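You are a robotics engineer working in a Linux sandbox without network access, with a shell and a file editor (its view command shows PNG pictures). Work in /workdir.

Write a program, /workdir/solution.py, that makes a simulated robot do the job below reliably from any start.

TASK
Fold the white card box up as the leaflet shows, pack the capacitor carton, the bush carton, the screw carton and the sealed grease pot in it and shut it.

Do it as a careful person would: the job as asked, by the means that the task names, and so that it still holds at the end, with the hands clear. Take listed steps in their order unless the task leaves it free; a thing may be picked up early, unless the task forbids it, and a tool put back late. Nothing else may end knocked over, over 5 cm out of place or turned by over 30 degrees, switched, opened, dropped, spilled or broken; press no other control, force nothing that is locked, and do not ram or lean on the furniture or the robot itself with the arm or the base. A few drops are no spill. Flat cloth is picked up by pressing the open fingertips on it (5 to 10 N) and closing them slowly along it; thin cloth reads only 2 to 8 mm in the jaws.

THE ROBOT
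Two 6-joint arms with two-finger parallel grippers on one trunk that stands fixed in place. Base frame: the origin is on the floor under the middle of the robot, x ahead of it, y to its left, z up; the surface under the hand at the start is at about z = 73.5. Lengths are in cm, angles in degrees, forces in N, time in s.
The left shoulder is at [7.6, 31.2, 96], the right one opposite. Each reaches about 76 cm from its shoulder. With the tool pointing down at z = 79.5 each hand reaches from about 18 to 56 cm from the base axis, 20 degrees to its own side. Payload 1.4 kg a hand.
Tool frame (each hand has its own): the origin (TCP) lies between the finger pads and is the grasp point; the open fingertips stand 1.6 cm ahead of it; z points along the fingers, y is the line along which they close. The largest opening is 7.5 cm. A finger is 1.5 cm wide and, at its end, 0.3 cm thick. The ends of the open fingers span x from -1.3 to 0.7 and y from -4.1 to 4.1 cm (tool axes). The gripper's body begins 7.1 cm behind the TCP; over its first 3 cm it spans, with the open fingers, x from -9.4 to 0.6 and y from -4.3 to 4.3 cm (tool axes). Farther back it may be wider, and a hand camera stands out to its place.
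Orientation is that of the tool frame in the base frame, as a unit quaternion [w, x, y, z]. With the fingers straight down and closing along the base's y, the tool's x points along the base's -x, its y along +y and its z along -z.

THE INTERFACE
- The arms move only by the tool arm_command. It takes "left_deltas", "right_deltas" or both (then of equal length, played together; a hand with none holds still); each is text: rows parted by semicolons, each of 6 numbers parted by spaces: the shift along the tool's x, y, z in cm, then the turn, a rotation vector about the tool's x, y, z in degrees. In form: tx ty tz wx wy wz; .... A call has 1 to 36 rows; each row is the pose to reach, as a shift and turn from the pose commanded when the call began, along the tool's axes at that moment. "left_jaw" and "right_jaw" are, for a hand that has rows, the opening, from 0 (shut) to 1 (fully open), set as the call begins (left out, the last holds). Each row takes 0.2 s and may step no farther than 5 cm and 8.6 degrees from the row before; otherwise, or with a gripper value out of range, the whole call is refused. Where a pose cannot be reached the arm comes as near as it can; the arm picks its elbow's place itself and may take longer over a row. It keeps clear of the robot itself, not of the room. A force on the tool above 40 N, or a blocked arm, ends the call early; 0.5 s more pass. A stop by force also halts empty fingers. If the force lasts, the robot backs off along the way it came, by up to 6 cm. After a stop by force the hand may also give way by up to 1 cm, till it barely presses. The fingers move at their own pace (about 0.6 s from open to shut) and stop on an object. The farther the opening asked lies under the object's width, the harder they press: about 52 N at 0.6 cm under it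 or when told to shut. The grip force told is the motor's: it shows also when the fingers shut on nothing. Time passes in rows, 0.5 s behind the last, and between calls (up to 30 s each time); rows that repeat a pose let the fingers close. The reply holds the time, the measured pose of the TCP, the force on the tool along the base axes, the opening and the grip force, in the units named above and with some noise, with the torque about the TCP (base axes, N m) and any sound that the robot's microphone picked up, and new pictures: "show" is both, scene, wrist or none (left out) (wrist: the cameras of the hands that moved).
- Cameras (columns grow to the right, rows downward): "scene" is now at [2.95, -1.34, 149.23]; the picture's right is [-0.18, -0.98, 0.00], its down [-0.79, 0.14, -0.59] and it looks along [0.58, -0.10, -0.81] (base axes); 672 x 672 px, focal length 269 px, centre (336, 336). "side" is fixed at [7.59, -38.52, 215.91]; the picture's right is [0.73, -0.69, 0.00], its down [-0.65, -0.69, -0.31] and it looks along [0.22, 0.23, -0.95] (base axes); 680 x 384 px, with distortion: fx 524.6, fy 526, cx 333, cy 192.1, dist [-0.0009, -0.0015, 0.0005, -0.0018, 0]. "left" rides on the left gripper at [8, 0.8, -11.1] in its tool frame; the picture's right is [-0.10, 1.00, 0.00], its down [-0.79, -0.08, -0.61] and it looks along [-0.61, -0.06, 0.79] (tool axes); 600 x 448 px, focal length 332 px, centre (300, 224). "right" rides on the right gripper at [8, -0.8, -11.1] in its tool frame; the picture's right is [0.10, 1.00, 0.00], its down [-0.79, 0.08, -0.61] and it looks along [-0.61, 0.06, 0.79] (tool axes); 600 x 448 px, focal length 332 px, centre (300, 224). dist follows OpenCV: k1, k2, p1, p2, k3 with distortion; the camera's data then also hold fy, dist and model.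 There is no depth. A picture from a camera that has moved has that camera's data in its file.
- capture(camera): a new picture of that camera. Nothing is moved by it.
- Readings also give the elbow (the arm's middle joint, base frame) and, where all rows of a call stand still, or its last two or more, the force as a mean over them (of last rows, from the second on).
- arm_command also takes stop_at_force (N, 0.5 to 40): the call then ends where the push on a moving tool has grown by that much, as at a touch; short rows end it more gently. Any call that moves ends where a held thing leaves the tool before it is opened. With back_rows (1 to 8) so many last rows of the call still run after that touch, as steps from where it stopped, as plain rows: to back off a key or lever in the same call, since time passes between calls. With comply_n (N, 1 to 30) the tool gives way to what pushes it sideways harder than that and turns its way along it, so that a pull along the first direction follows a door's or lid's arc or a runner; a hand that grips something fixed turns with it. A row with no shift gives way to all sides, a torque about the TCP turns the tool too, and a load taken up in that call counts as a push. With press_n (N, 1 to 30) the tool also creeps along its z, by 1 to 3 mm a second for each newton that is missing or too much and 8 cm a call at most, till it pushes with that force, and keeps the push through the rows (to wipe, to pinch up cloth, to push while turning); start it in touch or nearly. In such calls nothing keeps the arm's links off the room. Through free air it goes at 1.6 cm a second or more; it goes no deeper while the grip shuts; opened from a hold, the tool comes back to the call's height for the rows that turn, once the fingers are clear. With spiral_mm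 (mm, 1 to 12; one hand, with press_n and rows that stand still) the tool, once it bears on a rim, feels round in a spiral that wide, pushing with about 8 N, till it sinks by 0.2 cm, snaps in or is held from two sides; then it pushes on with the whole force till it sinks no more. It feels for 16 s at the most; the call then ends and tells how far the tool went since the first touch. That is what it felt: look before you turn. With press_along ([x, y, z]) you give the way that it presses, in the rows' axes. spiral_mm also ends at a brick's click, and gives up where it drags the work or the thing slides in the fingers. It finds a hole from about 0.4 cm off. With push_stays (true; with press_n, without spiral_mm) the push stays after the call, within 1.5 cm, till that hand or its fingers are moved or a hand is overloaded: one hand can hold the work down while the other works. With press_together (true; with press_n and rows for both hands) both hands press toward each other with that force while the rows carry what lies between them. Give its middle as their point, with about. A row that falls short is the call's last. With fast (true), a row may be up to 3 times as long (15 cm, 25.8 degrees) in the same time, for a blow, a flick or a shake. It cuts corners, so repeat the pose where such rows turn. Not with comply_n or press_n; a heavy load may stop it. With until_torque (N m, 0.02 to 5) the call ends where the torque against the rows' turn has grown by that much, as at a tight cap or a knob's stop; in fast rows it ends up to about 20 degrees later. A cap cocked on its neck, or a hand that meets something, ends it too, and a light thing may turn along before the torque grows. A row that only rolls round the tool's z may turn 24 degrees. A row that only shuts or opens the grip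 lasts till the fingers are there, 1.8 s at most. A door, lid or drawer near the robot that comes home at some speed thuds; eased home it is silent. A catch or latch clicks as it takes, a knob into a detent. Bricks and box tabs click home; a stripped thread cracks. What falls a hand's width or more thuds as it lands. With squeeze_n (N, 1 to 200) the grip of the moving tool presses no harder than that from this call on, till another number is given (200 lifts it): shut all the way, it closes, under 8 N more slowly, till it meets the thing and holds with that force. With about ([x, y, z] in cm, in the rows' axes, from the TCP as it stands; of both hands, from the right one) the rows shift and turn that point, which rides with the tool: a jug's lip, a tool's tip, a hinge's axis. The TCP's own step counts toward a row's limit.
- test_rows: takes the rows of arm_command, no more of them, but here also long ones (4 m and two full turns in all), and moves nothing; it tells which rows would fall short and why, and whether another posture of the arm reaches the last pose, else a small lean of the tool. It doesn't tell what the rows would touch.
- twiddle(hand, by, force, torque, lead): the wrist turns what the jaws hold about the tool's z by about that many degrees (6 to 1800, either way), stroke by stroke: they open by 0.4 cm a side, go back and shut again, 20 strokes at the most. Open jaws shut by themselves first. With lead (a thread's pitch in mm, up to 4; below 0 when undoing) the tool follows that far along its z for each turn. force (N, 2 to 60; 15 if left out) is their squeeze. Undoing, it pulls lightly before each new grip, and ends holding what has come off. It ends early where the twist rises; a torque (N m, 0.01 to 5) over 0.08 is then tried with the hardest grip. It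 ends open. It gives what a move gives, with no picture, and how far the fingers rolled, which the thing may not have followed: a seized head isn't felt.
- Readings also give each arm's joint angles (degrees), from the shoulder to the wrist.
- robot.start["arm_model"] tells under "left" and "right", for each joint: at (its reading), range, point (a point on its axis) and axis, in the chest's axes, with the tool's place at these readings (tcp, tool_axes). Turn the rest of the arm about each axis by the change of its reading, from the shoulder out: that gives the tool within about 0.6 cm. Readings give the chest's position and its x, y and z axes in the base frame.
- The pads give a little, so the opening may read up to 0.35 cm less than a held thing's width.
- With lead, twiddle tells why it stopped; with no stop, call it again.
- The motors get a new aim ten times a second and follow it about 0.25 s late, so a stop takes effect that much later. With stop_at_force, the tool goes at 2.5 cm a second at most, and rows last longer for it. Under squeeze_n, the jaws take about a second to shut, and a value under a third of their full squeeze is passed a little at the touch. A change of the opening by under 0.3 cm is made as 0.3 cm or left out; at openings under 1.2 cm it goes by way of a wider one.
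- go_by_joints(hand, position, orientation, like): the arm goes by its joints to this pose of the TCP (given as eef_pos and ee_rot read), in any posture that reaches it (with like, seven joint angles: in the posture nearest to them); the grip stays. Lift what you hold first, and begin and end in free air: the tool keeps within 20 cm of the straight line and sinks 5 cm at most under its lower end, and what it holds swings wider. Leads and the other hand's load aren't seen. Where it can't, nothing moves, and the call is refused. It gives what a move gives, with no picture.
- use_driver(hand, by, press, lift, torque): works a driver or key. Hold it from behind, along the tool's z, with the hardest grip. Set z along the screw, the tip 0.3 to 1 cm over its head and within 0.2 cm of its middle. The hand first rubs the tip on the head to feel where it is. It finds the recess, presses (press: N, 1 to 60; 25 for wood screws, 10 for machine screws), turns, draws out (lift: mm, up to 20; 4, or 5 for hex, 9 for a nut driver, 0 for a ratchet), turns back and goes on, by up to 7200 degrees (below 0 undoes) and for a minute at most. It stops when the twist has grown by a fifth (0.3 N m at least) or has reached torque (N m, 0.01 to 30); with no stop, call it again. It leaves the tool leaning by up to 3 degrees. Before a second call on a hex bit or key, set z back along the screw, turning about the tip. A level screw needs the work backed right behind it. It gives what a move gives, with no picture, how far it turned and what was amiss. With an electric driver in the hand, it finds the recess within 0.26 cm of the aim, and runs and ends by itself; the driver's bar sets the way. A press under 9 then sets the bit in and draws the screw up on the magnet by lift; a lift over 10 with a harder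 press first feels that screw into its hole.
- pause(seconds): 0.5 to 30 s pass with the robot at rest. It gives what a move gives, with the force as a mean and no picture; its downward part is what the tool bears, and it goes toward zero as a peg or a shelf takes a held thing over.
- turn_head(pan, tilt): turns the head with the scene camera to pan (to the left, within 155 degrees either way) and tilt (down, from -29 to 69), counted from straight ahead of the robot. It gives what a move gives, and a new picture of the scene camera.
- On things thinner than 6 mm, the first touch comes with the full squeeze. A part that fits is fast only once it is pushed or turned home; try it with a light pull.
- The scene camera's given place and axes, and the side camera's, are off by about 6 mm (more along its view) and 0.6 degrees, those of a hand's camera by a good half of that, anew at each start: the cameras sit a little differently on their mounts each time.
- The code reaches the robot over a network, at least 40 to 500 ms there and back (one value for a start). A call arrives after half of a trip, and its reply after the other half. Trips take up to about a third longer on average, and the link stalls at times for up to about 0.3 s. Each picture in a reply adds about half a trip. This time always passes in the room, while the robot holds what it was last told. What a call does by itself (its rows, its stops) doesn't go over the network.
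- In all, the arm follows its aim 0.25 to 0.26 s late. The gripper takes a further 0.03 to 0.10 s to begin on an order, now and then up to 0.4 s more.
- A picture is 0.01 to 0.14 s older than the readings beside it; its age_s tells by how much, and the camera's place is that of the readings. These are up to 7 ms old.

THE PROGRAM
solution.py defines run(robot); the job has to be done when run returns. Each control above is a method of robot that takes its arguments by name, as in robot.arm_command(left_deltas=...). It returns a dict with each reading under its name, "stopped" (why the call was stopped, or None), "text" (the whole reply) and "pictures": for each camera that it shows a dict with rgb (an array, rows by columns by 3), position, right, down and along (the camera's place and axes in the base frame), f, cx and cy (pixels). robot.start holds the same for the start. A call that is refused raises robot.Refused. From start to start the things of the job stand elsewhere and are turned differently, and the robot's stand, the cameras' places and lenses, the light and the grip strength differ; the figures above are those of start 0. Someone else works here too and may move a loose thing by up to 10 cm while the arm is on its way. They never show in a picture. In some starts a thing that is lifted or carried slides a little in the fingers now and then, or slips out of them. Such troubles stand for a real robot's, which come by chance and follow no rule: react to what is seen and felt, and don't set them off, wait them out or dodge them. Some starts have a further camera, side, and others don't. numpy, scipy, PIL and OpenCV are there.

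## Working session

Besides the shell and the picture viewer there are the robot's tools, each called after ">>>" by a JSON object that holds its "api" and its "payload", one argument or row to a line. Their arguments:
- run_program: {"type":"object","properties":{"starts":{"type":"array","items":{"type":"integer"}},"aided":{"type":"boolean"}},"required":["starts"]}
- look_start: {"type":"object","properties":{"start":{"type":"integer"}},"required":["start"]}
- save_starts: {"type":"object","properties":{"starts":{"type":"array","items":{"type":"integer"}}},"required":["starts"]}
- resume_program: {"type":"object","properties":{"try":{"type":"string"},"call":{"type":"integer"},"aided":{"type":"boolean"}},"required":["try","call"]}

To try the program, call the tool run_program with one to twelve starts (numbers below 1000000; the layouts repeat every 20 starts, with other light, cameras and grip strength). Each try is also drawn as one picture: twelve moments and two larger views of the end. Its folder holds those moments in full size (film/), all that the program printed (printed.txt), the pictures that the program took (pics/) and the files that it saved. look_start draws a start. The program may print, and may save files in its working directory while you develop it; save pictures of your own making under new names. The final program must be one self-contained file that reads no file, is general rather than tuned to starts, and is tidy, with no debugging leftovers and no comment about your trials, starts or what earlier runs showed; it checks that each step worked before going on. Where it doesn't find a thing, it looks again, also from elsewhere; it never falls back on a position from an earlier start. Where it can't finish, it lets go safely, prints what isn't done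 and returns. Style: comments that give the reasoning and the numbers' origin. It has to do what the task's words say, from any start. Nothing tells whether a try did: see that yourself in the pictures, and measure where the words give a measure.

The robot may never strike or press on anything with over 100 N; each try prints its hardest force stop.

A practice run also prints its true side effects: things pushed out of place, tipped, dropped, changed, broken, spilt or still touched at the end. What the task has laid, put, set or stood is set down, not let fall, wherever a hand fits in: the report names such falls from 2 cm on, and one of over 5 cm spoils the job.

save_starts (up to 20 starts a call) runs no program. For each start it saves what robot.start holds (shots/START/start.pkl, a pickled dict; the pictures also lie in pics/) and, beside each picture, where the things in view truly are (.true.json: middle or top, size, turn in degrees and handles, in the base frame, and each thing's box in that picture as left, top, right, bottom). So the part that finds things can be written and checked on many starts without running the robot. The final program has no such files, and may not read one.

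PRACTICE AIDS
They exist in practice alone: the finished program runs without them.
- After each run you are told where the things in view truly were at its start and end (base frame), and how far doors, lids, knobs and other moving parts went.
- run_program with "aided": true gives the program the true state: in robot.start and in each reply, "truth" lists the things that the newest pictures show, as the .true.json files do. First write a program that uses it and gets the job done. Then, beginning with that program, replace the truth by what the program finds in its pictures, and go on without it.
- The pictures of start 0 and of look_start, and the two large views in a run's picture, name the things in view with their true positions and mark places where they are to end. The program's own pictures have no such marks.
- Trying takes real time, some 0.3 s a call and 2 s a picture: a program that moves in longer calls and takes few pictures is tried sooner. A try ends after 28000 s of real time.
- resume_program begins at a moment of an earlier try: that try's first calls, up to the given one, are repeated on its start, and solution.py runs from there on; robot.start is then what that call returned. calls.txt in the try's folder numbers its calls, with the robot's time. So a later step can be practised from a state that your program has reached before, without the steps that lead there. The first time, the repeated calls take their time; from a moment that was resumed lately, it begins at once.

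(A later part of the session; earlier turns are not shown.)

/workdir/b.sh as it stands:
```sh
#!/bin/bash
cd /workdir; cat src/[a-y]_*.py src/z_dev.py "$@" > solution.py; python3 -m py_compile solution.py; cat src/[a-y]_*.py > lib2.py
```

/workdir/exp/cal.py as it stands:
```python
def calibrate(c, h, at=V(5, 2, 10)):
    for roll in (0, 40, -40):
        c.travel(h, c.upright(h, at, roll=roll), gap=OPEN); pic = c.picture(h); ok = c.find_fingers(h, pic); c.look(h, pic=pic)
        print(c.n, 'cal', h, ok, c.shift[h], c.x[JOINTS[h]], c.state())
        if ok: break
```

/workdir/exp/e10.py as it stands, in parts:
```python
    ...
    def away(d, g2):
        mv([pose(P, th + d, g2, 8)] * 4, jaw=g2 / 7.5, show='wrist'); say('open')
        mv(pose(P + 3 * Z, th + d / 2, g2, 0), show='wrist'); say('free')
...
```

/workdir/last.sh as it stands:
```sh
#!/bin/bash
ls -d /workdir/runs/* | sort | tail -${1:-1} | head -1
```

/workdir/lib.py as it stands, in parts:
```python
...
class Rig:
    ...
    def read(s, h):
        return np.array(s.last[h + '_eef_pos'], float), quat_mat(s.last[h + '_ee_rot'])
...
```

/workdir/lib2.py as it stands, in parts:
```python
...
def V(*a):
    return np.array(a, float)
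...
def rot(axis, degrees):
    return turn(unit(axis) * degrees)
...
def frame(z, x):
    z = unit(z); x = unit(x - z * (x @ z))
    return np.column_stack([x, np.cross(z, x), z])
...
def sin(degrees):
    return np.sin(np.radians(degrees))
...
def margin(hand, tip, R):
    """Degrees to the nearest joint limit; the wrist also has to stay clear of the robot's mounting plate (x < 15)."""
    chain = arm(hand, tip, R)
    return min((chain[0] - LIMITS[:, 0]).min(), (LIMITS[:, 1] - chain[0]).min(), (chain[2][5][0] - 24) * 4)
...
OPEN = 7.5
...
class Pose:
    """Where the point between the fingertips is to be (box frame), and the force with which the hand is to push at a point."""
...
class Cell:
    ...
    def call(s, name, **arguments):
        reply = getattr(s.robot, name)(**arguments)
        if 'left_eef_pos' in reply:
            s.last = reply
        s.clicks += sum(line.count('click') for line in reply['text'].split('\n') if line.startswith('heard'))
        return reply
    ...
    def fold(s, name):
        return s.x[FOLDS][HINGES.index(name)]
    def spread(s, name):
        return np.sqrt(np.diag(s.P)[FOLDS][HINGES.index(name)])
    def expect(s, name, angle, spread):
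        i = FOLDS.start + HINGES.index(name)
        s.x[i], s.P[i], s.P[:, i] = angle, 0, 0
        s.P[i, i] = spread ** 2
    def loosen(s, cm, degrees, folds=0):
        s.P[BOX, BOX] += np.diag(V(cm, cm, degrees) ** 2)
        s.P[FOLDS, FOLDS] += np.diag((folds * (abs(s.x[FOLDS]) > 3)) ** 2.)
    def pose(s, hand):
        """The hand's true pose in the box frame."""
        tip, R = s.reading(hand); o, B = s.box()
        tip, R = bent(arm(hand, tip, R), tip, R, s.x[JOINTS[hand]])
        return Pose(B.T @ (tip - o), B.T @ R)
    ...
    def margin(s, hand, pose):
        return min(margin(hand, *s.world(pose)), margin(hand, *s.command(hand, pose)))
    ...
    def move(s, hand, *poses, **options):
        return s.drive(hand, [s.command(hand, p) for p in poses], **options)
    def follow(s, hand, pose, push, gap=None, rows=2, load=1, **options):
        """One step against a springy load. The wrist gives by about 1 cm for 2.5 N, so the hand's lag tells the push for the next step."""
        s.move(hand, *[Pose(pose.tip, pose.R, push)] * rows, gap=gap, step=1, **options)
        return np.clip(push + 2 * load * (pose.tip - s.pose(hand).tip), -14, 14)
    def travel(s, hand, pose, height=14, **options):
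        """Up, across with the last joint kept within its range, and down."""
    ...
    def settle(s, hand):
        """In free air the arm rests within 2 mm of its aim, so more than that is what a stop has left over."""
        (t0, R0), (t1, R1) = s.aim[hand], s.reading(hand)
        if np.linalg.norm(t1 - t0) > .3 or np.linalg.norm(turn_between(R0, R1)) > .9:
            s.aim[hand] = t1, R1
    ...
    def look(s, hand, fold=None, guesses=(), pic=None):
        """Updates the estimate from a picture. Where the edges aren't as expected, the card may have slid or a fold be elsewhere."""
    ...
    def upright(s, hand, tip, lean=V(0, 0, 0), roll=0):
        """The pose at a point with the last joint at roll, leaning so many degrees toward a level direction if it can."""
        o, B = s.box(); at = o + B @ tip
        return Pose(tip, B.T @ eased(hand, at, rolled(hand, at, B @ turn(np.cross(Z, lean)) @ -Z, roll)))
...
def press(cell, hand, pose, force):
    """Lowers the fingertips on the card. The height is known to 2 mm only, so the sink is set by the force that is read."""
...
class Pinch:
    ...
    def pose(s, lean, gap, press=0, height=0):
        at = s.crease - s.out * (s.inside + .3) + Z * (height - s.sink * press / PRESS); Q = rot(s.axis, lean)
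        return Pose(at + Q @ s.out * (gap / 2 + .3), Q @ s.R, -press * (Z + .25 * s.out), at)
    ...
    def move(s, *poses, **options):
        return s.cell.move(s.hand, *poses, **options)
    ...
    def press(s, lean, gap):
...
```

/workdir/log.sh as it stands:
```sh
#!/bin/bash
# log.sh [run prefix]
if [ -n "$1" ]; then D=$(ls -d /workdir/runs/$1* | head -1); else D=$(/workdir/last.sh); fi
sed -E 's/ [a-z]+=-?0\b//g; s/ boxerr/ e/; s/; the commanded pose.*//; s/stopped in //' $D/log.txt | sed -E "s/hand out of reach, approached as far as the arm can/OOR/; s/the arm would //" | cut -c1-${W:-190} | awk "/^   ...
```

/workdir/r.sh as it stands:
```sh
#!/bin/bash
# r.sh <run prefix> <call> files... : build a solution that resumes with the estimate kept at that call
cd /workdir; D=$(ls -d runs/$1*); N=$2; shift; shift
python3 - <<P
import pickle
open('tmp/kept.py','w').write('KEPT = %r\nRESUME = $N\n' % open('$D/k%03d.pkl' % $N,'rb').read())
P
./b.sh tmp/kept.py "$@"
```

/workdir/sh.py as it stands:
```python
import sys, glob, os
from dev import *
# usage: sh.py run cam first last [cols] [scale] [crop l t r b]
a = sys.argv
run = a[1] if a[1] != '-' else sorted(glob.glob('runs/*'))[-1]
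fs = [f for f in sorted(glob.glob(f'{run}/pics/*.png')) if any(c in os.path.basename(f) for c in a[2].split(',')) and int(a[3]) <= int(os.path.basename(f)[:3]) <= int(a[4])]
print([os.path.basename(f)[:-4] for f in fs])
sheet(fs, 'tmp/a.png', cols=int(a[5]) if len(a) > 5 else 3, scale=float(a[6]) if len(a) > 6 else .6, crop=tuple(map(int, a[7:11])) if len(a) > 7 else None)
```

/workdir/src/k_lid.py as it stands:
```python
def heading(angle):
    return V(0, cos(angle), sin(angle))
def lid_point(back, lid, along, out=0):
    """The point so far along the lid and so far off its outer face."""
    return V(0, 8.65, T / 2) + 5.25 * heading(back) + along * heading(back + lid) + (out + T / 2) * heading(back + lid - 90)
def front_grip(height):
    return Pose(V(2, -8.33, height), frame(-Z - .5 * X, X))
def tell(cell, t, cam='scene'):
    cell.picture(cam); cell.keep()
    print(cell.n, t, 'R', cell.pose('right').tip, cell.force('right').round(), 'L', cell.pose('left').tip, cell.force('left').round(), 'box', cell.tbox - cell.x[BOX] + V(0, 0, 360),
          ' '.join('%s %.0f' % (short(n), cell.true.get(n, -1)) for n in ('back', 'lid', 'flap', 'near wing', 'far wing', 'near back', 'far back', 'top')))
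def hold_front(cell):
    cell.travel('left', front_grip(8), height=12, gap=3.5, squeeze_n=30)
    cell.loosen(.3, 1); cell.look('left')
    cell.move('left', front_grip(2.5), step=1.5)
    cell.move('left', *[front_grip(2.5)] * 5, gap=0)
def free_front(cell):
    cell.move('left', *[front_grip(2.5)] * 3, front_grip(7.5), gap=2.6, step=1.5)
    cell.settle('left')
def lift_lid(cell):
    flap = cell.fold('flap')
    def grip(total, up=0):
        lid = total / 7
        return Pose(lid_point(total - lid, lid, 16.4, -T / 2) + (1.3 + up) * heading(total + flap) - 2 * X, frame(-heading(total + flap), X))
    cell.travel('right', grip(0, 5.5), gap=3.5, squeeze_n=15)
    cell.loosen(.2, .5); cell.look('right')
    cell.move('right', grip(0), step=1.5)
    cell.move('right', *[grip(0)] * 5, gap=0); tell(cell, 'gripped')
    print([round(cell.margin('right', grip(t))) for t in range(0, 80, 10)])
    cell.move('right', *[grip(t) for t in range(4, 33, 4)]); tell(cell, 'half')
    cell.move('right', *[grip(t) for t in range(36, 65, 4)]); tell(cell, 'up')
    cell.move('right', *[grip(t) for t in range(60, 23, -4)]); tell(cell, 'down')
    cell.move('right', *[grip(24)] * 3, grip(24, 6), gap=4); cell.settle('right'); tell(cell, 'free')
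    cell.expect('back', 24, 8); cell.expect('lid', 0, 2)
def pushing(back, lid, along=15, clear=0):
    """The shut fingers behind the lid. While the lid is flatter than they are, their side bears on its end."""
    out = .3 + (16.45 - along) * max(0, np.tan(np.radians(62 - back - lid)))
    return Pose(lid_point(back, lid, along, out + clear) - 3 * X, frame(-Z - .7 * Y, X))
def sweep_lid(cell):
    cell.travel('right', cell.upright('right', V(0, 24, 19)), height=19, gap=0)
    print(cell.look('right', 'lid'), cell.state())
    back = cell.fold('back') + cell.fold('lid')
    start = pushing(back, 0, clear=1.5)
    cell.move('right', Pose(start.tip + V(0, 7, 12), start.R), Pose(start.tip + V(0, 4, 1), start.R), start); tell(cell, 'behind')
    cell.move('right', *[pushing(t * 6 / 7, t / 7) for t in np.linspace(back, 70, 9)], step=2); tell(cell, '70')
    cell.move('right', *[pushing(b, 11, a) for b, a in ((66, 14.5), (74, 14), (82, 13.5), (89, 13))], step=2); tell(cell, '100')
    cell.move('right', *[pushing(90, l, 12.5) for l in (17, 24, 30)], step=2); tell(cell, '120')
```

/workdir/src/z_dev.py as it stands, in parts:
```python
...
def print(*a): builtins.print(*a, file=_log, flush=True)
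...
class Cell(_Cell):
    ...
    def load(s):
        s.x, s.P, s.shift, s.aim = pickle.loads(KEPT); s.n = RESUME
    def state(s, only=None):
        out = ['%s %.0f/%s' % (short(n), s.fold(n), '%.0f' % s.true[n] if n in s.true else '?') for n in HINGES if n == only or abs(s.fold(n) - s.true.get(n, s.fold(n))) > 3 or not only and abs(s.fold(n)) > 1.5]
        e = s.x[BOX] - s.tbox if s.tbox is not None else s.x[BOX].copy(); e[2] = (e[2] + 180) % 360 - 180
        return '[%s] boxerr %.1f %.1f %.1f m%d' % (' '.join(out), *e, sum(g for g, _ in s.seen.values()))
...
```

```bash
cd /workdir && python3 - <<'E'
s=open('src/k_lid.py').read()
i=s.index('def pushing')
s=s[:i]+'''def pushing(back, lid, along=15, clear=0):
    """The shut fingers behind the lid. While the lid is flatter than they are, their side bears on its end."""
    out = .3 + (16.45 - along) * np.tan(np.radians(max(0, 62 - back - lid)))
    return Pose(lid_point(back, lid, along, out + clear) - 4 * X, frame(-Z - .7 * Y - .6 * X, X))
def sweep_lid(cell):
    cell.travel('right', cell.upright('right', V(0, 24, 16)), height=16, gap=0)
    print(cell.look('right'), cell.state(), cell.spread('back'))
    back = cell.fold('back') + cell.fold('lid')
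    start = pushing(back, 0, clear=1.2); aside = start.tip + V(1, 2.5, 2)
    cell.travel('right', Pose(aside, start.R), height=12 + back / 3)
    cell.move('right', start); tell(cell, 'behind')
    cell.move('right', *[pushing(t * 6 / 7, t / 7) for t in np.linspace(back, 70, 9)], step=2); tell(cell, '70')
    cell.move('right', *[pushing(b, 11, a) for b, a in ((66, 14.5), (74, 14), (82, 13.5), (89, 13))], step=2); tell(cell, '100')
    cell.move('right', *[pushing(90, l, 12.5) for l in (17, 24, 30)], step=2); tell(cell, '120')
def shut_lid(cell):
    free_front(cell)
    guide = Pose(V(3.5, -7.55, 6.4), frame(-Z + .55 * Y - .3 * X, X))
    cell.move('left', Pose(guide.tip + V(0, -2, 2), guide.R), gap=0); cell.settle('left')
    cell.move('left', guide, guide, step=1); tell(cell, 'guide', 'left')
    for lids in ((36, 42), (48, 54), (60, 66), (70, 73), (76, 80)):
        cell.move('right', *[pushing(90, l, 12.5) for l in lids], step=1); tell(cell, str(lids), 'left')
    cell.move('left', Pose(guide.tip + V(0, -3, 1), guide.R), Pose(guide.tip + V(0, -8, 3), guide.R)); tell(cell, 'out', 'left')
    for lids in ((84, 87), (90, 90)):
        cell.move('right', *[pushing(90, l, 12.5) for l in lids], step=.6); tell(cell, str(lids), 'left')
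    press(cell, 'right', pushing(90, 90, 12.5), 12); tell(cell, 'pressed', 'left')
    cell.move('right', pushing(90, 90, 12.5, 1), pushing(90, 90, 12.5, 8), step=1); tell(cell, 'off', 'left')
    cell.call('pause', seconds=10); tell(cell, 'later', 'left')
'''
open('src/k_lid.py','w').write(s)
E
cat > exp/l1.py <<'E'
def run(robot):
    c = Cell(robot); c.load(); c.allow = 2
    hold_front(c)
    lift_lid(c)
    sweep_lid(c)
    shut_lid(c)
E
./r.sh 072_start8 469 exp/cal.py exp/l1.py
```

```text
(no output)
```

>>> {"api": "resume_program", "payload": {
  "try": "072_start8",
  "call": 469,
  "aided": true
}}

```text
start 8: the program ran to its end; ended at 867 s after 58 calls; force stops 0; side effects: none; picture: runs/074_start8/film.png
truly, at the start (base frame, cm): white card box middle [40.6, -18.4, 73.6], turned -178.0 degrees; capacitor carton middle [55.3, 15.7, 75.8], turned -123.0 degrees; white card box inside top [40.6, -18.6, 73.8], turned -178.0 degrees; bush carton middle [46.4, 13.2, 75.7], turned -123.0 degrees; screw carton middle [46.1, 21.8, 75.6], turned -123.0 degrees; sealed grease pot middle [38.1, 18.7, 75.7], turned -123.0 degrees; white card box right front ear middle [28.4, -7.6, 73.6], turned to -0.0 degrees (shut 90.0, open 0.0); white card box right side middle [28.8, -18.9, 73.6], turned to -0.0 degrees (shut 90.0, open 0.0); white card box front wall middle [40.2, -7.1, 73.6], turned to -0.0 degrees (shut 90.0, open 0.0); white card box wall top middle [40.1, -4.1, 73.6], turned to -0.0 degrees (shut 90.0, open 0.0); white card box inner wall middle [40.0, -1.2, 73.6], turned to -0.0 degrees (shut 90.0, open 0.0); white card box right back ear middle [29.2, -30.1, 73.6], turned to 0.0 degrees (shut 90.0, open 0.0);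 white card box back wall middle [41.0, -29.8, 73.6], turned to -0.0 degrees (shut 90.0, open 0.0); white card box left front ear middle [52.0, -6.8, 73.6], turned to -0.0 degrees (shut 90.0, open 0.0); white card box left side middle [52.4, -18.0, 73.6], turned to 0.0 degrees (shut 90.0, open 0.0); white card box right lid wing middle [30.6, -41.3, 73.6], turned to 0.0 degrees (shut 90.0, open 0.0)
truly, at the end (base frame, cm): white card box middle [29.4, 5.0, 74.0], turned -151.0 degrees; capacitor carton middle [55.3, 15.8, 75.8], turned -124.0 degrees; white card box inside top [29.5, 4.9, 74.2], turned -151.0 degrees; bush carton middle [46.4, 13.2, 75.7], turned -123.0 degrees; screw carton middle [46.1, 21.8, 75.6], turned -124.0 degrees; sealed grease pot middle [38.1, 18.8, 75.7], turned -123.0 degrees; white card box lid flap middle [42.0, -17.6, 86.2], turned to 96.9 degrees (shut 90.0, open 0.0); white card box lid middle [39.3, -12.8, 80.2], turned to 7.1 degrees (shut 90.0, open 0.0); white card box left lid wing middle [46.5, -7.9, 82.1], turned to 91.6 degrees (shut 90.0, open 0.0); white card box left back ear middle [39.0, 0.7, 76.4], turned to 90.1 degrees (shut 90.0, open 0.0); white card box back wall middle [34.8, -4.6, 74.8], turned to 27.2 degrees (shut 90.0, open 0.0); white card box right back ear middle [28.1, -5.4, 76.4], turned to 88.8 degrees (shut 90.0, open 0.0); white card box right lid wing middle [31.3, -16.3, 82.1], turned to 88.8 degrees (shut 90.0, open 0.0); white card box left side middle [37.5, 9.4, 76.7], turned to 88.8 degrees (shut 90.0, open 0.0); white card box right side middle [21.4, 0.5, 76.7], turned to 88.8 degrees (shut 90.0, open 0.0); white card box wall top middle [25.5, 12.1, 79.8], turned to 78.0 degrees (shut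 90.0, open 0.0)
truly, parts that move: white card box right front ear turns from 90 (shut) to 0 (open) degrees: -0 at the start, -0 to -0 on the way, -0 at the end; white card box right side turns from 90 (shut) to 0 (open) degrees: -0 at the start, -0 to 88.8 on the way, 88.8 at the end; white card box front wall turns from 90 (shut) to 0 (open) degrees: -0 at the start, -0 to 90.4 on the way, 90 at the end; white card box wall top turns from 90 (shut) to 0 (open) degrees: -0 at the start, -0 to 79.8 on the way, 78 at the end; white card box inner wall turns from 90 (shut) to 0 (open) degrees: -0 at the start, -0 to 101 on the way, 101 at the end; white card box right back ear turns from 90 (shut) to 0 (open) degrees: 0 at the start, 0 to 89.1 on the way, 88.8 at the end; white card box back wall turns from 90 (shut) to 0 (open) degrees: -0 at the start, -0 to 46.7 on the way, 27.2 at the end; white card box left front ear turns from 90 (shut) to 0 (open) degrees: -0 at the start, -0 to -0 on the way, -0 at the end
```

```bash
cd /workdir && W=220 ./log.sh | tail -n +6 | head -40
```

```text
486 free R [-1.88 24.82 14.81] [ 2.  0. -3.] L [ 1.99 -8.65  2.43] [-0.  0.  1.] box [-0.11 -0.12 -0.59] back 0 lid -1 flap 97 nw 89 fw 92 nb 88 fb 90 top 80
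True [front 90/90 top 83/80 inner 180/180 back 13/0 flap 97/97 near 88/89 nf 90/? nb 89/88 nw 89/89 far 89/89 ff 90/? fb 91/90 fw 92/92] e 0.1 0.2 0.6 m85 1.061921966479807
491 behind R [-3.82 29.06  1.58] [-6.  7. -1.] L [ 1.98 -8.62  2.43] [-1.  0.  0.] box [-0.12 -0.16 -0.59] back 0 lid -1 flap 97 nw 89 fw 92 nb 88 fb 90 top 80
493 70 R [-4.05 17.08 18.34] [-3.  3.  0.] L [ 1.98 -8.62  2.43] [1. 1. 0.] box [-0.12 -0.16 -0.59] back 0 lid 11 flap 97 nw 89 fw 92 nb 88 fb 90 top 80
495 100 R [-4.02  7.1  18.15] [-4.  2.  1.] L [ 1.98 -8.63  2.43] [0. 1. 2.] box [-0.12 -0.16 -0.59] back 0 lid 10 flap 97 nw 89 fw 92 nb 88 fb 90 top 80
497 120 R [-4.04  3.04 16.27] [-6.  4.  0.] L [ 1.98 -8.63  2.43] [-1. -0.  1.] box [-0.12 -0.16 -0.59] back 0 lid 28 flap 97 nw 89 fw 92 nb 88 fb 90 top 80
501 guide R [-4.01  2.97 16.24] [-4.  1. -1.] L [ 3.7  -7.54  6.74] [ 2. -3.  0.] box [-5.82 16.74 19.41] back 45 lid 10 flap 97 nw 89 fw 92 nb 89 fb 90 top 78
503 (36, 42) R [-3.86  0.59 14.99] [-1.  1.  2.] L [ 3.7  -7.53  6.75] [ 2. -3.  1.] box [-6.42 18.24 19.41] back 46 lid 10 flap 97 nw 89 fw 92 nb 89 fb 90 top 78
505 (48, 54) R [-3.95 -1.19 13.13] [2. 0. 3.] L [ 3.7  -7.53  6.75] [ 2. -3.  1.] box [-6.92 19.44 20.41] back 47 lid 10 flap 97 nw 89 fw 92 nb 89 fb 90 top 78
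507 (60, 66) R [-4.   -2.57 10.8 ] [2. 1. 2.] L [ 3.7  -7.52  6.74] [ 2. -2.  0.] box [-7.32 20.44 20.41] back 47 lid 10 flap 97 nw 89 fw 92 nb 89 fb 90 top 78
509 (70, 73) R [-4.47 -2.99  9.69] [-2.  4.  5.] L [ 3.83 -7.81  6.59] [-3.  3.  1.] box [-7.82 21.64 21.41] back 38 lid 16 flap 97 nw 89 fw 92 nb 89 fb 90 top 78
511 (76, 80) R [-4.85 -3.3   8.35] [-5.  4.  3.] L [ 4.07 -8.14  6.35] [-1. -0.  1.] box [-9.12 22.94 24.41] back 30 lid 20 flap 97 nw 89 fw 92 nb 89 fb 90 top 78
513 out R [-4.83 -3.32  8.34] [-1.  5.  5.] L [  3.44 -15.46   9.64] [-5.  4. -0.] box [-9.12 22.94 24.41] back 30 lid 20 flap 97 nw 89 fw 92 nb 89 fb 90 top 78
515 (84, 87) R [-4.04 -3.69  6.46] [1. 1. 2.] L [  3.43 -15.48   9.62] [-2.  2. -1.] box [-11.52  24.64  26.41] back 32 lid 8 flap 97 nw 89 fw 92 nb 89 fb 90 top 78
517 (90, 90) R [-4.06 -3.74  5.93] [-1.  0.  2.] L [  3.43 -15.48   9.62] [-3.  2. -2.] box [-11.92  24.94  26.41] back 31 lid 8 flap 97 nw 89 fw 92 nb 89 fb 90 top 78
523 pressed R [-2.97 -3.12  3.47] [-0.  0.  2.] L [  3.44 -15.48   9.62] [-2.  2. -1.] box [-13.42  26.04  26.41] back 27 lid 7 flap 97 nw 89 fw 92 nb 89 fb 90 top 78
525 off R [-3.9  -3.69 13.65] [ 1.  0. -2.] L [  3.44 -15.48   9.62] [-2.  1. -1.] box [-13.42  26.04  26.41] back 27 lid 7 flap 97 nw 89 fw 92 nb 89 fb 90 top 78
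527 later R [-3.87 -3.72 13.7 ] [-2. -0. -1.] L [  3.45 -15.48   9.64] [-1.  1. -1.] box [-13.42  26.04  26.41] back 27 lid 7 flap 97 nw 89 fw 92 nb 89 fb 90 top 78
```

```bash
cd /workdir
python3 - <<'E'
s=open('src/k_lid.py').read()
s=s.replace("out + clear) - 4 * X, frame","out + clear) + X, frame").replace("Pose(V(2, -8.33, height)","Pose(V(1.5, -8.33, height)")
s=s.replace("((66, 14.5), (74, 14), (82, 13.5), (89, 13))","((66, 14), (74, 13), (82, 12), (89, 11))").replace("pushing(90, l, 12.5) for l in (17, 24, 30)","pushing(90, l, 10.5) for l in (16, 21, 26)")
i=s.index('def shut_lid')
s=s[:i]+'''def shut_lid(cell):
    grip = cell.pose('left'); gap = 1.7
    def forked(lean, height, back=0):
        R = rot(X, lean) @ front_grip(0).R
        return Pose(V(1.5, grip.tip[1] - .5, height) + heading(lean) * gap / 2 + heading(lean + 90) * back, R)
    cell.move('left', *[forked(0, 2.5)] * 2, forked(0, 4.3), forked(18, 4.5), *[forked(35, 4.6)] * 2, gap=gap, step=1, swing=5); tell(cell, 'guide', 'left')
    for lids in ((32, 38), (44, 50), (56, 62), (66, 70), (73, 76), (78, 80)):
        cell.move('right', *[pushing(90, l, 10.5) for l in lids], step=1); tell(cell, str(lids), 'left')
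    cell.move('left', forked(35, 4.6, 3), forked(35, 4.6, 10), step=1.5); tell(cell, 'out', 'left')
    for lids in ((84, 87), (90, 90)):
        cell.move('right', *[pushing(90, l, 10.5) for l in lids], step=.6); tell(cell, str(lids), 'left')
    press(cell, 'right', pushing(90, 90, 10.5), 12); tell(cell, 'pressed', 'left')
    cell.move('right', pushing(90, 90, 10.5, 1), pushing(90, 90, 10.5, 8), step=1); tell(cell, 'off', 'left')
    cell.call('pause', seconds=10); tell(cell, 'later', 'left')
'''
open('src/k_lid.py','w').write(s)
E
./r.sh 072_start8 469 exp/cal.py exp/l1.py
```

```text
(no output)
```

>>> {"api": "resume_program", "payload": {
  "try": "072_start8",
  "call": 469,
  "aided": true
}}

```text
start 8: the program ran to its end; ended at 866 s after 56 calls; force stops 0; side effects: kitbox lid is still touched; picture: runs/075_start8/film.png
truly, at the start (base frame, cm): white card box middle [40.6, -18.4, 73.6], turned -178.0 degrees; capacitor carton middle [55.3, 15.7, 75.8], turned -123.0 degrees; white card box inside top [40.6, -18.6, 73.8], turned -178.0 degrees; bush carton middle [46.4, 13.2, 75.7], turned -123.0 degrees; screw carton middle [46.1, 21.8, 75.6], turned -123.0 degrees; sealed grease pot middle [38.1, 18.7, 75.7], turned -123.0 degrees; white card box right front ear middle [28.4, -7.6, 73.6], turned to -0.0 degrees (shut 90.0, open 0.0); white card box right side middle [28.8, -18.9, 73.6], turned to -0.0 degrees (shut 90.0, open 0.0); white card box front wall middle [40.2, -7.1, 73.6], turned to -0.0 degrees (shut 90.0, open 0.0); white card box wall top middle [40.1, -4.1, 73.6], turned to -0.0 degrees (shut 90.0, open 0.0); white card box inner wall middle [40.0, -1.2, 73.6], turned to -0.0 degrees (shut 90.0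, open 0.0); white card box right back ear middle [29.2, -30.1, 73.6], turned to 0.0 degrees (shut 90.0, open 0.0); white card box back wall middle [41.0, -29.8, 73.6], turned to -0.0 degrees (shut 90.0, open 0.0); white card box left front ear middle [52.0, -6.8, 73.6], turned to -0.0 degrees (shut 90.0, open 0.0); white card box left side middle [52.4, -18.0, 73.6], turned to 0.0 degrees (shut 90.0, open 0.0); white card box right lid wing middle [30.6, -41.3, 73.6], turned to 0.0 degrees (shut 90.0, open 0.0)
truly, at the end (base frame, cm): white card box middle [42.5, -19.0, 73.7], turned -177.0 degrees; capacitor carton middle [55.3, 15.7, 75.8], turned -123.0 degrees; white card box inside top [42.5, -19.2, 73.8], turned -177.0 degrees; bush carton middle [46.4, 13.2, 75.7], turned -123.0 degrees; sealed grease pot middle [38.1, 18.7, 75.7], turned -123.0 degrees; white card box wall top middle [42.0, -10.7, 79.0], turned to 77.8 degrees (shut 90.0, open 0.0); white card box lid middle [42.7, -22.4, 84.3], turned to 57.9 degrees (shut 90.0, open 0.0); white card box lid flap middle [42.2, -15.1, 87.9], turned to 96.3 degrees (shut 90.0, open 0.0); white card box inner wall middle [42.0, -11.1, 76.5], turned to 101.2 degrees (shut 90.0, open 0.0); white card box front wall middle [42.0, -10.4, 76.3], turned to 89.6 degrees (shut 90.0, open 0.0); white card box right lid wing middle [33.8, -21.3, 83.0], turned to 88.8 degrees (shut 90.0, open 0.0); white card box left lid wing middle [51.2, -20.3, 83.0], turned to 91.4 degrees (shut 90.0, open 0.0); white card box right side middle [33.3, -19.6, 76.3], turned to 89.5 degrees (shut 90.0, open 0.0); white card box back wall middle [43.0, -28.1, 76.3], turned to 80.7 degrees (shut 90.0, open 0.0); white card box right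 back ear middle [36.7, -27.8, 76.3], turned to 89.0 degrees (shut 90.0, open 0.0); white card box left side middle [51.6, -18.5, 76.3], turned to 89.5 degrees (shut 90.0, open 0.0)
truly, parts that move: white card box right front ear turns from 90 (shut) to 0 (open) degrees: -0 at the start, -0 to 89.6 on the way, 89.6 at the end; white card box right side turns from 90 (shut) to 0 (open) degrees: -0 at the start, -0 to 89.5 on the way, 89.5 at the end; white card box front wall turns from 90 (shut) to 0 (open) degrees: -0 at the start, -0 to 90.4 on the way, 89.6 at the end; white card box wall top turns from 90 (shut) to 0 (open) degrees: -0 at the start, -0 to 79.8 on the way, 77.8 at the end; white card box inner wall turns from 90 (shut) to 0 (open) degrees: -0 at the start, -0 to 101.2 on the way, 101.2 at the end; white card box right back ear turns from 90 (shut) to 0 (open) degrees: 0 at the start, 0 to 90.1 on the way, 89 at the end; white card box back wall turns from 90 (shut) to 0 (open) degrees: -0 at the start, -0 to 90.5 on the way, 80.7 at the end; white card box left front ear turns from 90 (shut) to 0 (open) degrees: -0 at the start, -0 to -0 on the way, -0 at the end
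```

```bash
cd /workdir && W=220 ./log.sh | tail -n +7 | head -40
```

```text
True [front 90/90 top 83/79 inner 180/180 back 13/0 flap 97/96 near 88/89 nf 90/? nb 89/88 nw 89/89 far 89/89 ff 90/? fb 91/90 fw 92/92] e 0.1 0.1 0.5 m86 1.0460641656034657
491 behind R [ 1.17 29.14  1.58] [-4.  7. -3.] L [ 1.56 -8.68  2.33] [-1.  1.  1.] box [-0.13 -0.06 -0.51] back 0 lid -1 flap 96 nw 89 fw 92 nb 88 fb 90 top 79
493 70 R [ 0.94 17.06 18.4 ] [-4.  5.  1.] L [ 1.57 -8.67  2.33] [-2.  3.  1.] box [-0.13 -0.06 -0.51] back 0 lid 11 flap 96 nw 89 fw 92 nb 88 fb 90 top 79
495 100 R [ 1.05  7.39 16.19] [-3.  3. -1.] L [ 1.57 -8.7   2.32] [-0.  1.  0.] box [-0.13 -0.06 -0.51] back 88 lid 10 flap 96 nw 89 fw 92 nb 88 fb 90 top 79
497 120 R [ 0.92  4.72 14.89] [-6.  5. -0.] L [ 1.57 -8.72  2.32] [-2.  1. -0.] box [-0.13  0.04 -0.51] back 90 lid 22 flap 96 nw 89 fw 92 nb 88 fb 90 top 79
499 guide R [ 0.94  4.7  14.88] [-1.  2.  2.] L [ 1.76 -9.07  4.47] [-2.  1. -1.] box [-0.03  0.34  0.49] back 90 lid 18 flap 96 nw 89 fw 92 nb 90 fb 90 top 78
501 (32, 38) R [ 0.96  2.74 13.89] [-2.  2.  1.] L [ 1.76 -9.08  4.47] [-2.  3. -1.] box [-0.03  0.34  0.49] back 90 lid 32 flap 96 nw 89 fw 92 nb 90 fb 90 top 78
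503 (44, 50) R [ 0.99  1.1  12.45] [0. 2. 2.] L [ 1.76 -9.09  4.46] [-2.  2. -2.] box [-0.03  0.34  0.49] back 90 lid 46 flap 96 nw 89 fw 92 nb 90 fb 90 top 78
505 (56, 62) R [ 0.97 -0.23 10.7 ] [0. 2. 2.] L [ 1.76 -9.09  4.46] [-2.  2. -2.] box [-0.03  0.34  0.49] back 90 lid 60 flap 96 nw 89 fw 92 nb 90 fb 90 top 78
507 (66, 70) R [ 0.94 -0.96  9.39] [-0.  3.  2.] L [ 1.76 -9.08  4.48] [-2.  2. -0.] box [-0.03  0.44  0.49] back 90 lid 69 flap 96 nw 89 fw 92 nb 90 fb 90 top 78
509 (73, 76) R [ 0.67 -1.21  8.53] [0. 4. 5.] L [ 1.72 -9.11  4.48] [-1.  0. -0.] box [0.17 0.74 1.49] back 90 lid 72 flap 102 nw 89 fw 92 nb 90 fb 90 top 78
511 (78, 80) R [ 0.68 -1.47  7.73] [-1.  2.  4.] L [ 1.72 -9.12  4.48] [-2.  1.  0.] box [0.17 0.74 1.49] back 90 lid 78 flap 108 nw 89 fw 92 nb 90 fb 90 top 78
   ! 512 row 5 (left hand): the held thing left the tool
513 out R [ 0.82 -1.87  7.97] [ 0. -0.  1.] L [  1.66 -11.09   8.37] [ 2. -0. -1.] box [-0.03  1.54  1.49] back 90 lid 77 flap 97 nw 89 fw 92 nb 90 fb 90 top 78
515 (84, 87) R [ 0.81 -2.12  6.89] [ 0. -1.  2.] L [  1.66 -11.09   8.37] [-0. -1.  0.] box [-0.03  1.54  1.49] back 90 lid 83 flap 96 nw 89 fw 92 nb 90 fb 90 top 78
517 (90, 90) R [ 0.8  -2.17  6.31] [0. 1. 3.] L [  1.66 -11.09   8.38] [ 1. -1.  0.] box [-0.03  1.54  1.49] back 90 lid 87 flap 96 nw 89 fw 92 nb 90 fb 90 top 78
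521 pressed R [ 1.22 -1.85  5.31] [ 2.  3. 10.] L [  1.65 -11.08   8.39] [-0. -0.  1.] box [-0.43  1.14  1.49] back 90 lid 92 flap 96 nw 89 fw 92 nb 90 fb 90 top 78
523 off R [ 0.84 -2.03 14.04] [ 0. -0. -1.] L [  1.65 -11.08   8.39] [-0.  0. -0.] box [-0.33  2.04  0.49] back 81 lid 58 flap 96 nw 89 fw 92 nb 89 fb 90 top 78
525 later R [ 0.82 -2.03 14.08] [-0.  0. -1.] L [  1.64 -11.08   8.4 ] [0. 0. 0.] box [-0.33  2.04  0.49] back 81 lid 58 flap 96 nw 89 fw 91 nb 89 fb 90 top 78
```

```bash
cd /workdir && python3 sh.py - left 555 600 4 .55
```

```text
['556_left', '558_left', '560_left', '562_left', '564_left', '566_left', '568_left', '570_left', '572_left', '574_left', '578_left', '580_left', '582_left']
```

View /workdir/tmp/a.png

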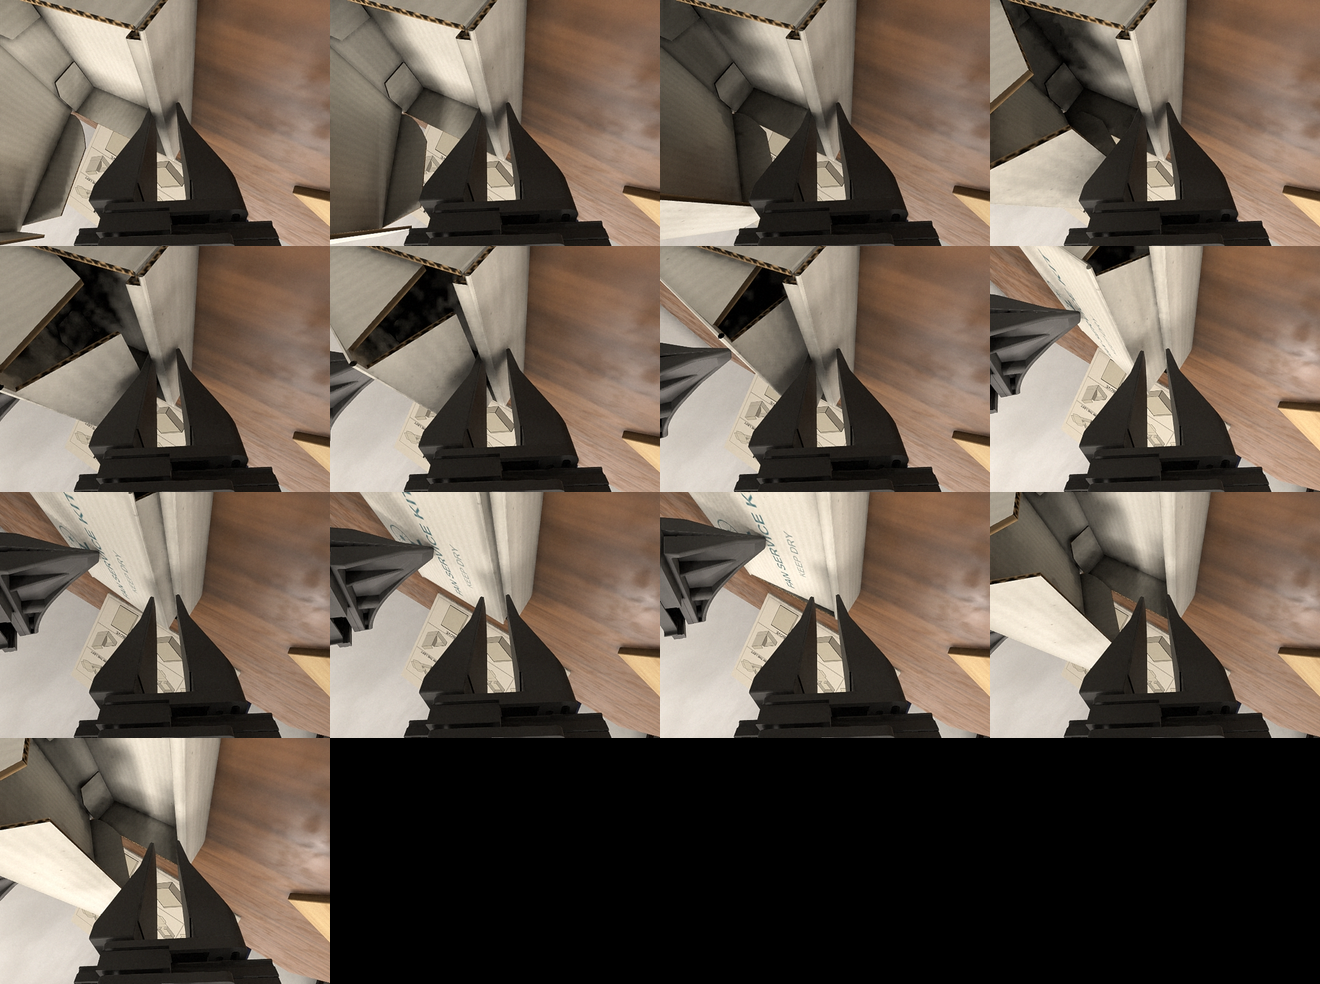

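```bash
cd /workdir
python3 - <<'E'
s=open('src/k_lid.py').read()
i=s.index('def lift_lid')
s=s[:i]+'''def lift_lid(cell):
    flap = cell.fold('flap')
    def grip(total, up=0):
        lid = min(total / 5, 11)
        return Pose(lid_point(total - lid, lid, 16.4, -T / 2) + (1.3 + up) * heading(total + flap) - 1 * X, frame(-heading(total + flap) - .35 * X, X))
    cell.travel('right', grip(0, 5.5), gap=3, squeeze_n=15)
    cell.loosen(.2, .5); cell.look('right')
    cell.move('right', grip(0), step=1.5)
    cell.move('right', *[grip(0)] * 5, gap=0); tell(cell, 'gripped')
    print([round(cell.margin('right', grip(t))) for t in range(0, 110, 10)])
    cell.move('right', *[grip(t) for t in range(5, 91, 5)]); tell(cell, 'up')
    cell.move('right', *[grip(t) for t in range(85, 29, -5)]); tell(cell, 'down')
    cell.move('right', *[grip(30)] * 3, grip(30, 6), gap=4); cell.settle('right'); tell(cell, 'free')
    cell.expect('back', 28, 8); cell.expect('lid', 0, 2)
def pushing(back, lid, along=15, clear=0, gap=0):
    """The leading finger behind the lid. While the lid is flatter than the finger, its side bears on the lid's end."""
    out = .3 + (16.45 - along) * np.tan(np.radians(max(0, 62 - back - lid)))
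    return Pose(lid_point(back, lid, along, out + clear) + 1.5 * X + heading(-35) * gap / 2, frame(-Z - .7 * Y - .6 * X, X))
def sweep_lid(cell):
    cell.travel('right', cell.upright('right', V(0, 22, 20)), height=20, gap=0)
    print(cell.look('right'), cell.state(), cell.spread('back'))
    back = cell.fold('back') + cell.fold('lid')
    start = pushing(back, 0, clear=1.2); aside = start.tip + V(1, 4.5, 1.5)
    cell.travel('right', Pose(aside, start.R), height=10 + back / 3)
    cell.move('right', start); tell(cell, 'behind')
    cell.move('right', *[pushing(t * 6 / 7, t / 7) for t in np.linspace(back, 70, 7)], step=2); tell(cell, '70')
    cell.move('right', *[pushing(b, 11, a, gap=OPEN) for b, a in ((66, 14), (70, 13.5), (74, 13), (82, 12), (89, 11))], step=2, gap=OPEN); tell(cell, '100')
    cell.move('right', *[pushing(90, l, 10.5, gap=OPEN) for l in (16, 20, 24)], step=2); tell(cell, '114')
def shut_lid(cell):
    grip = cell.pose('left'); gap = 1.7
    def forked(lean, height, back=0):
        R = rot(X, lean) @ front_grip(0).R
        return Pose(V(1.5, grip.tip[1] - .5, height) + heading(lean) * gap / 2 + heading(lean + 90) * back, R)
    def cornered(lid, clear=0):
        pose = pushing(90, lid, 5.95 / sin(lid), clear, OPEN)
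        return Pose(pose.tip, pose.R, (3 if clear == 0 else 0) * heading(lid + 180))
    def tucking(lid, flap, out=0, depth=3.1):
        angle = 90 + lid + flap
        return Pose(lid_point(90, lid, 16.4, -T / 2) + depth * heading(angle) + (.4 + out) * heading(angle - 90) + 1.5 * X, forked(38, 0).R)
    cell.move('left', *[forked(0, 2.5)] * 2, forked(0, 4.3), forked(18, 4.5), forked(35, 4.6), *[forked(48, 4.6)] * 2, gap=gap, step=1, swing=5); tell(cell, 'guide', 'left')
    cell.move('right', *[pushing(90, l, a, gap=OPEN) for l, a in ((32, 10.2), (39, 9.6), (46, 8.8), (53, 7.9))], cornered(60), step=1); tell(cell, '60', 'left')
    cell.move('left', forked(48, 4.6, 2), forked(48, 4.6, 5), step=1.5); cell.settle('left')
    cell.move('right', cornered(64), cornered(64)); tell(cell, '64', 'left')
    flap = cell.fold('flap')
    cell.move('left', Pose(V(1.5, -13, 11), forked(40, 0).R), tucking(64, flap, 2), gap=0); tell(cell, 'at flap', 'left')
    push = V(0, 0, 0)
    for w in (flap + 8, 80, 92, 104, 112, 112):
        push = cell.follow('left', tucking(64, w), push); tell(cell, 'tuck %.0f %s' % (w, push.round()), 'left')
    for lid in (68, 72):
        cell.move('right', cornered(lid), cornered(lid))
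        push = cell.follow('left', tucking(lid, 112), push); tell(cell, 'lower %.0f %s' % (lid, push.round()), 'left')
    cell.move('right', cornered(75), cornered(78)); tell(cell, '78', 'left')
    cell.move('left', Pose(tucking(72, 112).tip + V(0, -2, .7), forked(38, 0).R), Pose(V(1.5, -13, 10), forked(38, 0).R), step=1); tell(cell, 'out', 'left')
    cell.move('right', cornered(84), cornered(90), step=.5); tell(cell, '90', 'left')
    press(cell, 'right', cornered(90), 16); tell(cell, 'pressed', 'left')
    cell.move('right', cornered(90, 1), cornered(90, 8), step=1); tell(cell, 'off', 'left')
    cell.call('pause', seconds=20); tell(cell, 'later', 'left')
'''
open('src/k_lid.py','w').write(s)
E
./r.sh 072_start8 452 exp/cal.py exp/l1.py
```

```text
(no output)
```

>>> {"api": "resume_program", "payload": {
  "try": "072_start8",
  "call": 452,
  "aided": true
}}

```text
start 8: the program ran to its end; ended at 862 s after 68 calls; force stops 0; side effects: kitbox lid is still touched; picture: runs/076_start8/film.png
truly, at the start (base frame, cm): white card box middle [40.6, -18.4, 73.6], turned -178.0 degrees; capacitor carton middle [55.3, 15.7, 75.8], turned -123.0 degrees; white card box inside top [40.6, -18.6, 73.8], turned -178.0 degrees; bush carton middle [46.4, 13.2, 75.7], turned -123.0 degrees; screw carton middle [46.1, 21.8, 75.6], turned -123.0 degrees; sealed grease pot middle [38.1, 18.7, 75.7], turned -123.0 degrees; white card box right front ear middle [28.4, -7.6, 73.6], turned to -0.0 degrees (shut 90.0, open 0.0); white card box right side middle [28.8, -18.9, 73.6], turned to -0.0 degrees (shut 90.0, open 0.0); white card box front wall middle [40.2, -7.1, 73.6], turned to -0.0 degrees (shut 90.0, open 0.0); white card box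 wall top middle [40.1, -4.1, 73.6], turned to -0.0 degrees (shut 90.0, open 0.0); white card box inner wall middle [40.0, -1.2, 73.6], turned to -0.0 degrees (shut 90.0, open 0.0); white card box right back ear middle [29.2, -30.1, 73.6], turned to 0.0 degrees (shut 90.0, open 0.0); white card box back wall middle [41.0, -29.8, 73.6], turned to -0.0 degrees (shut 90.0, open 0.0); white card box left front ear middle [52.0, -6.8, 73.6], turned to -0.0 degrees (shut 90.0, open 0.0); white card box left side middle [52.4, -18.0, 73.6], turned to 0.0 degrees (shut 90.0, open 0.0); white card box right lid wing middle [30.6, -41.3, 73.6], turned to 0.0 degrees (shut 90.0, open 0.0)
truly, at the end (base frame, cm): white card box middle [43.1, -17.7, 73.7], turned -178.0 degrees; capacitor carton middle [55.3, 15.7, 75.8], turned -123.0 degrees; white card box inside top [43.1, -17.9, 73.8], turned -178.0 degrees; bush carton middle [46.4, 13.2, 75.7], turned -123.0 degrees; screw carton middle [46.1, 21.8, 75.6], turned -123.0 degrees; sealed grease pot middle [38.1, 18.7, 75.7], turned -123.0 degrees; white card box lid middle [43.3, -24.4, 85.5], turned to 55.7 degrees (shut 90.0, open 0.0); white card box wall top middle [42.8, -9.4, 79.0], turned to 77.7 degrees (shut 90.0, open 0.0); white card box right lid wing middle [34.5, -22.8, 84.7], turned to 88.8 degrees (shut 90.0, open 0.0); white card box inner wall middle [42.8, -9.7, 76.5], turned to 101.3 degrees (shut 90.0, open 0.0); white card box front wall middle [42.8, -9.0, 76.3], turned to 89.6 degrees (shut 90.0, open 0.0); white card box back wall middle [43.4, -27.5, 76.1], turned to 65.0 degrees (shut 90.0, open 0.0); white card box lid flap middle [43.1, -18.1, 92.8], turned to 51.6 degrees (shut 90.0, open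 0.0); white card box left lid wing middle [51.9, -22.2, 84.7], turned to 91.6 degrees (shut 90.0, open 0.0); white card box left back ear middle [49.6, -25.9, 76.4], turned to 89.0 degrees (shut 90.0, open 0.0); white card box right side middle [33.9, -18.0, 76.3], turned to 89.1 degrees (shut 90.0, open 0.0)
truly, parts that move: white card box right front ear turns from 90 (shut) to 0 (open) degrees: -0 at the start, -0 to 89.6 on the way, 89.6 at the end; white card box right side turns from 90 (shut) to 0 (open) degrees: -0 at the start, -0 to 89.1 on the way, 89.1 at the end; white card box front wall turns from 90 (shut) to 0 (open) degrees: -0 at the start, -0 to 90.1 on the way, 89.6 at the end; white card box wall top turns from 90 (shut) to 0 (open) degrees: -0 at the start, -0 to 79.9 on the way, 77.7 at the end; white card box inner wall turns from 90 (shut) to 0 (open) degrees: -0 at the start, -0 to 101.3 on the way, 101.3 at the end; white card box right back ear turns from 90 (shut) to 0 (open) degrees: 0 at the start, 0 to 90.1 on the way, 90.1 at the end; white card box back wall turns from 90 (shut) to 0 (open) degrees: -0 at the start, -0.1 to 90.5 on the way, 65 at the end; white card box left front ear turns from 90 (shut) to 0 (open) degrees: -0 at the start, -0 to -0 on the way, -0 at the end
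```

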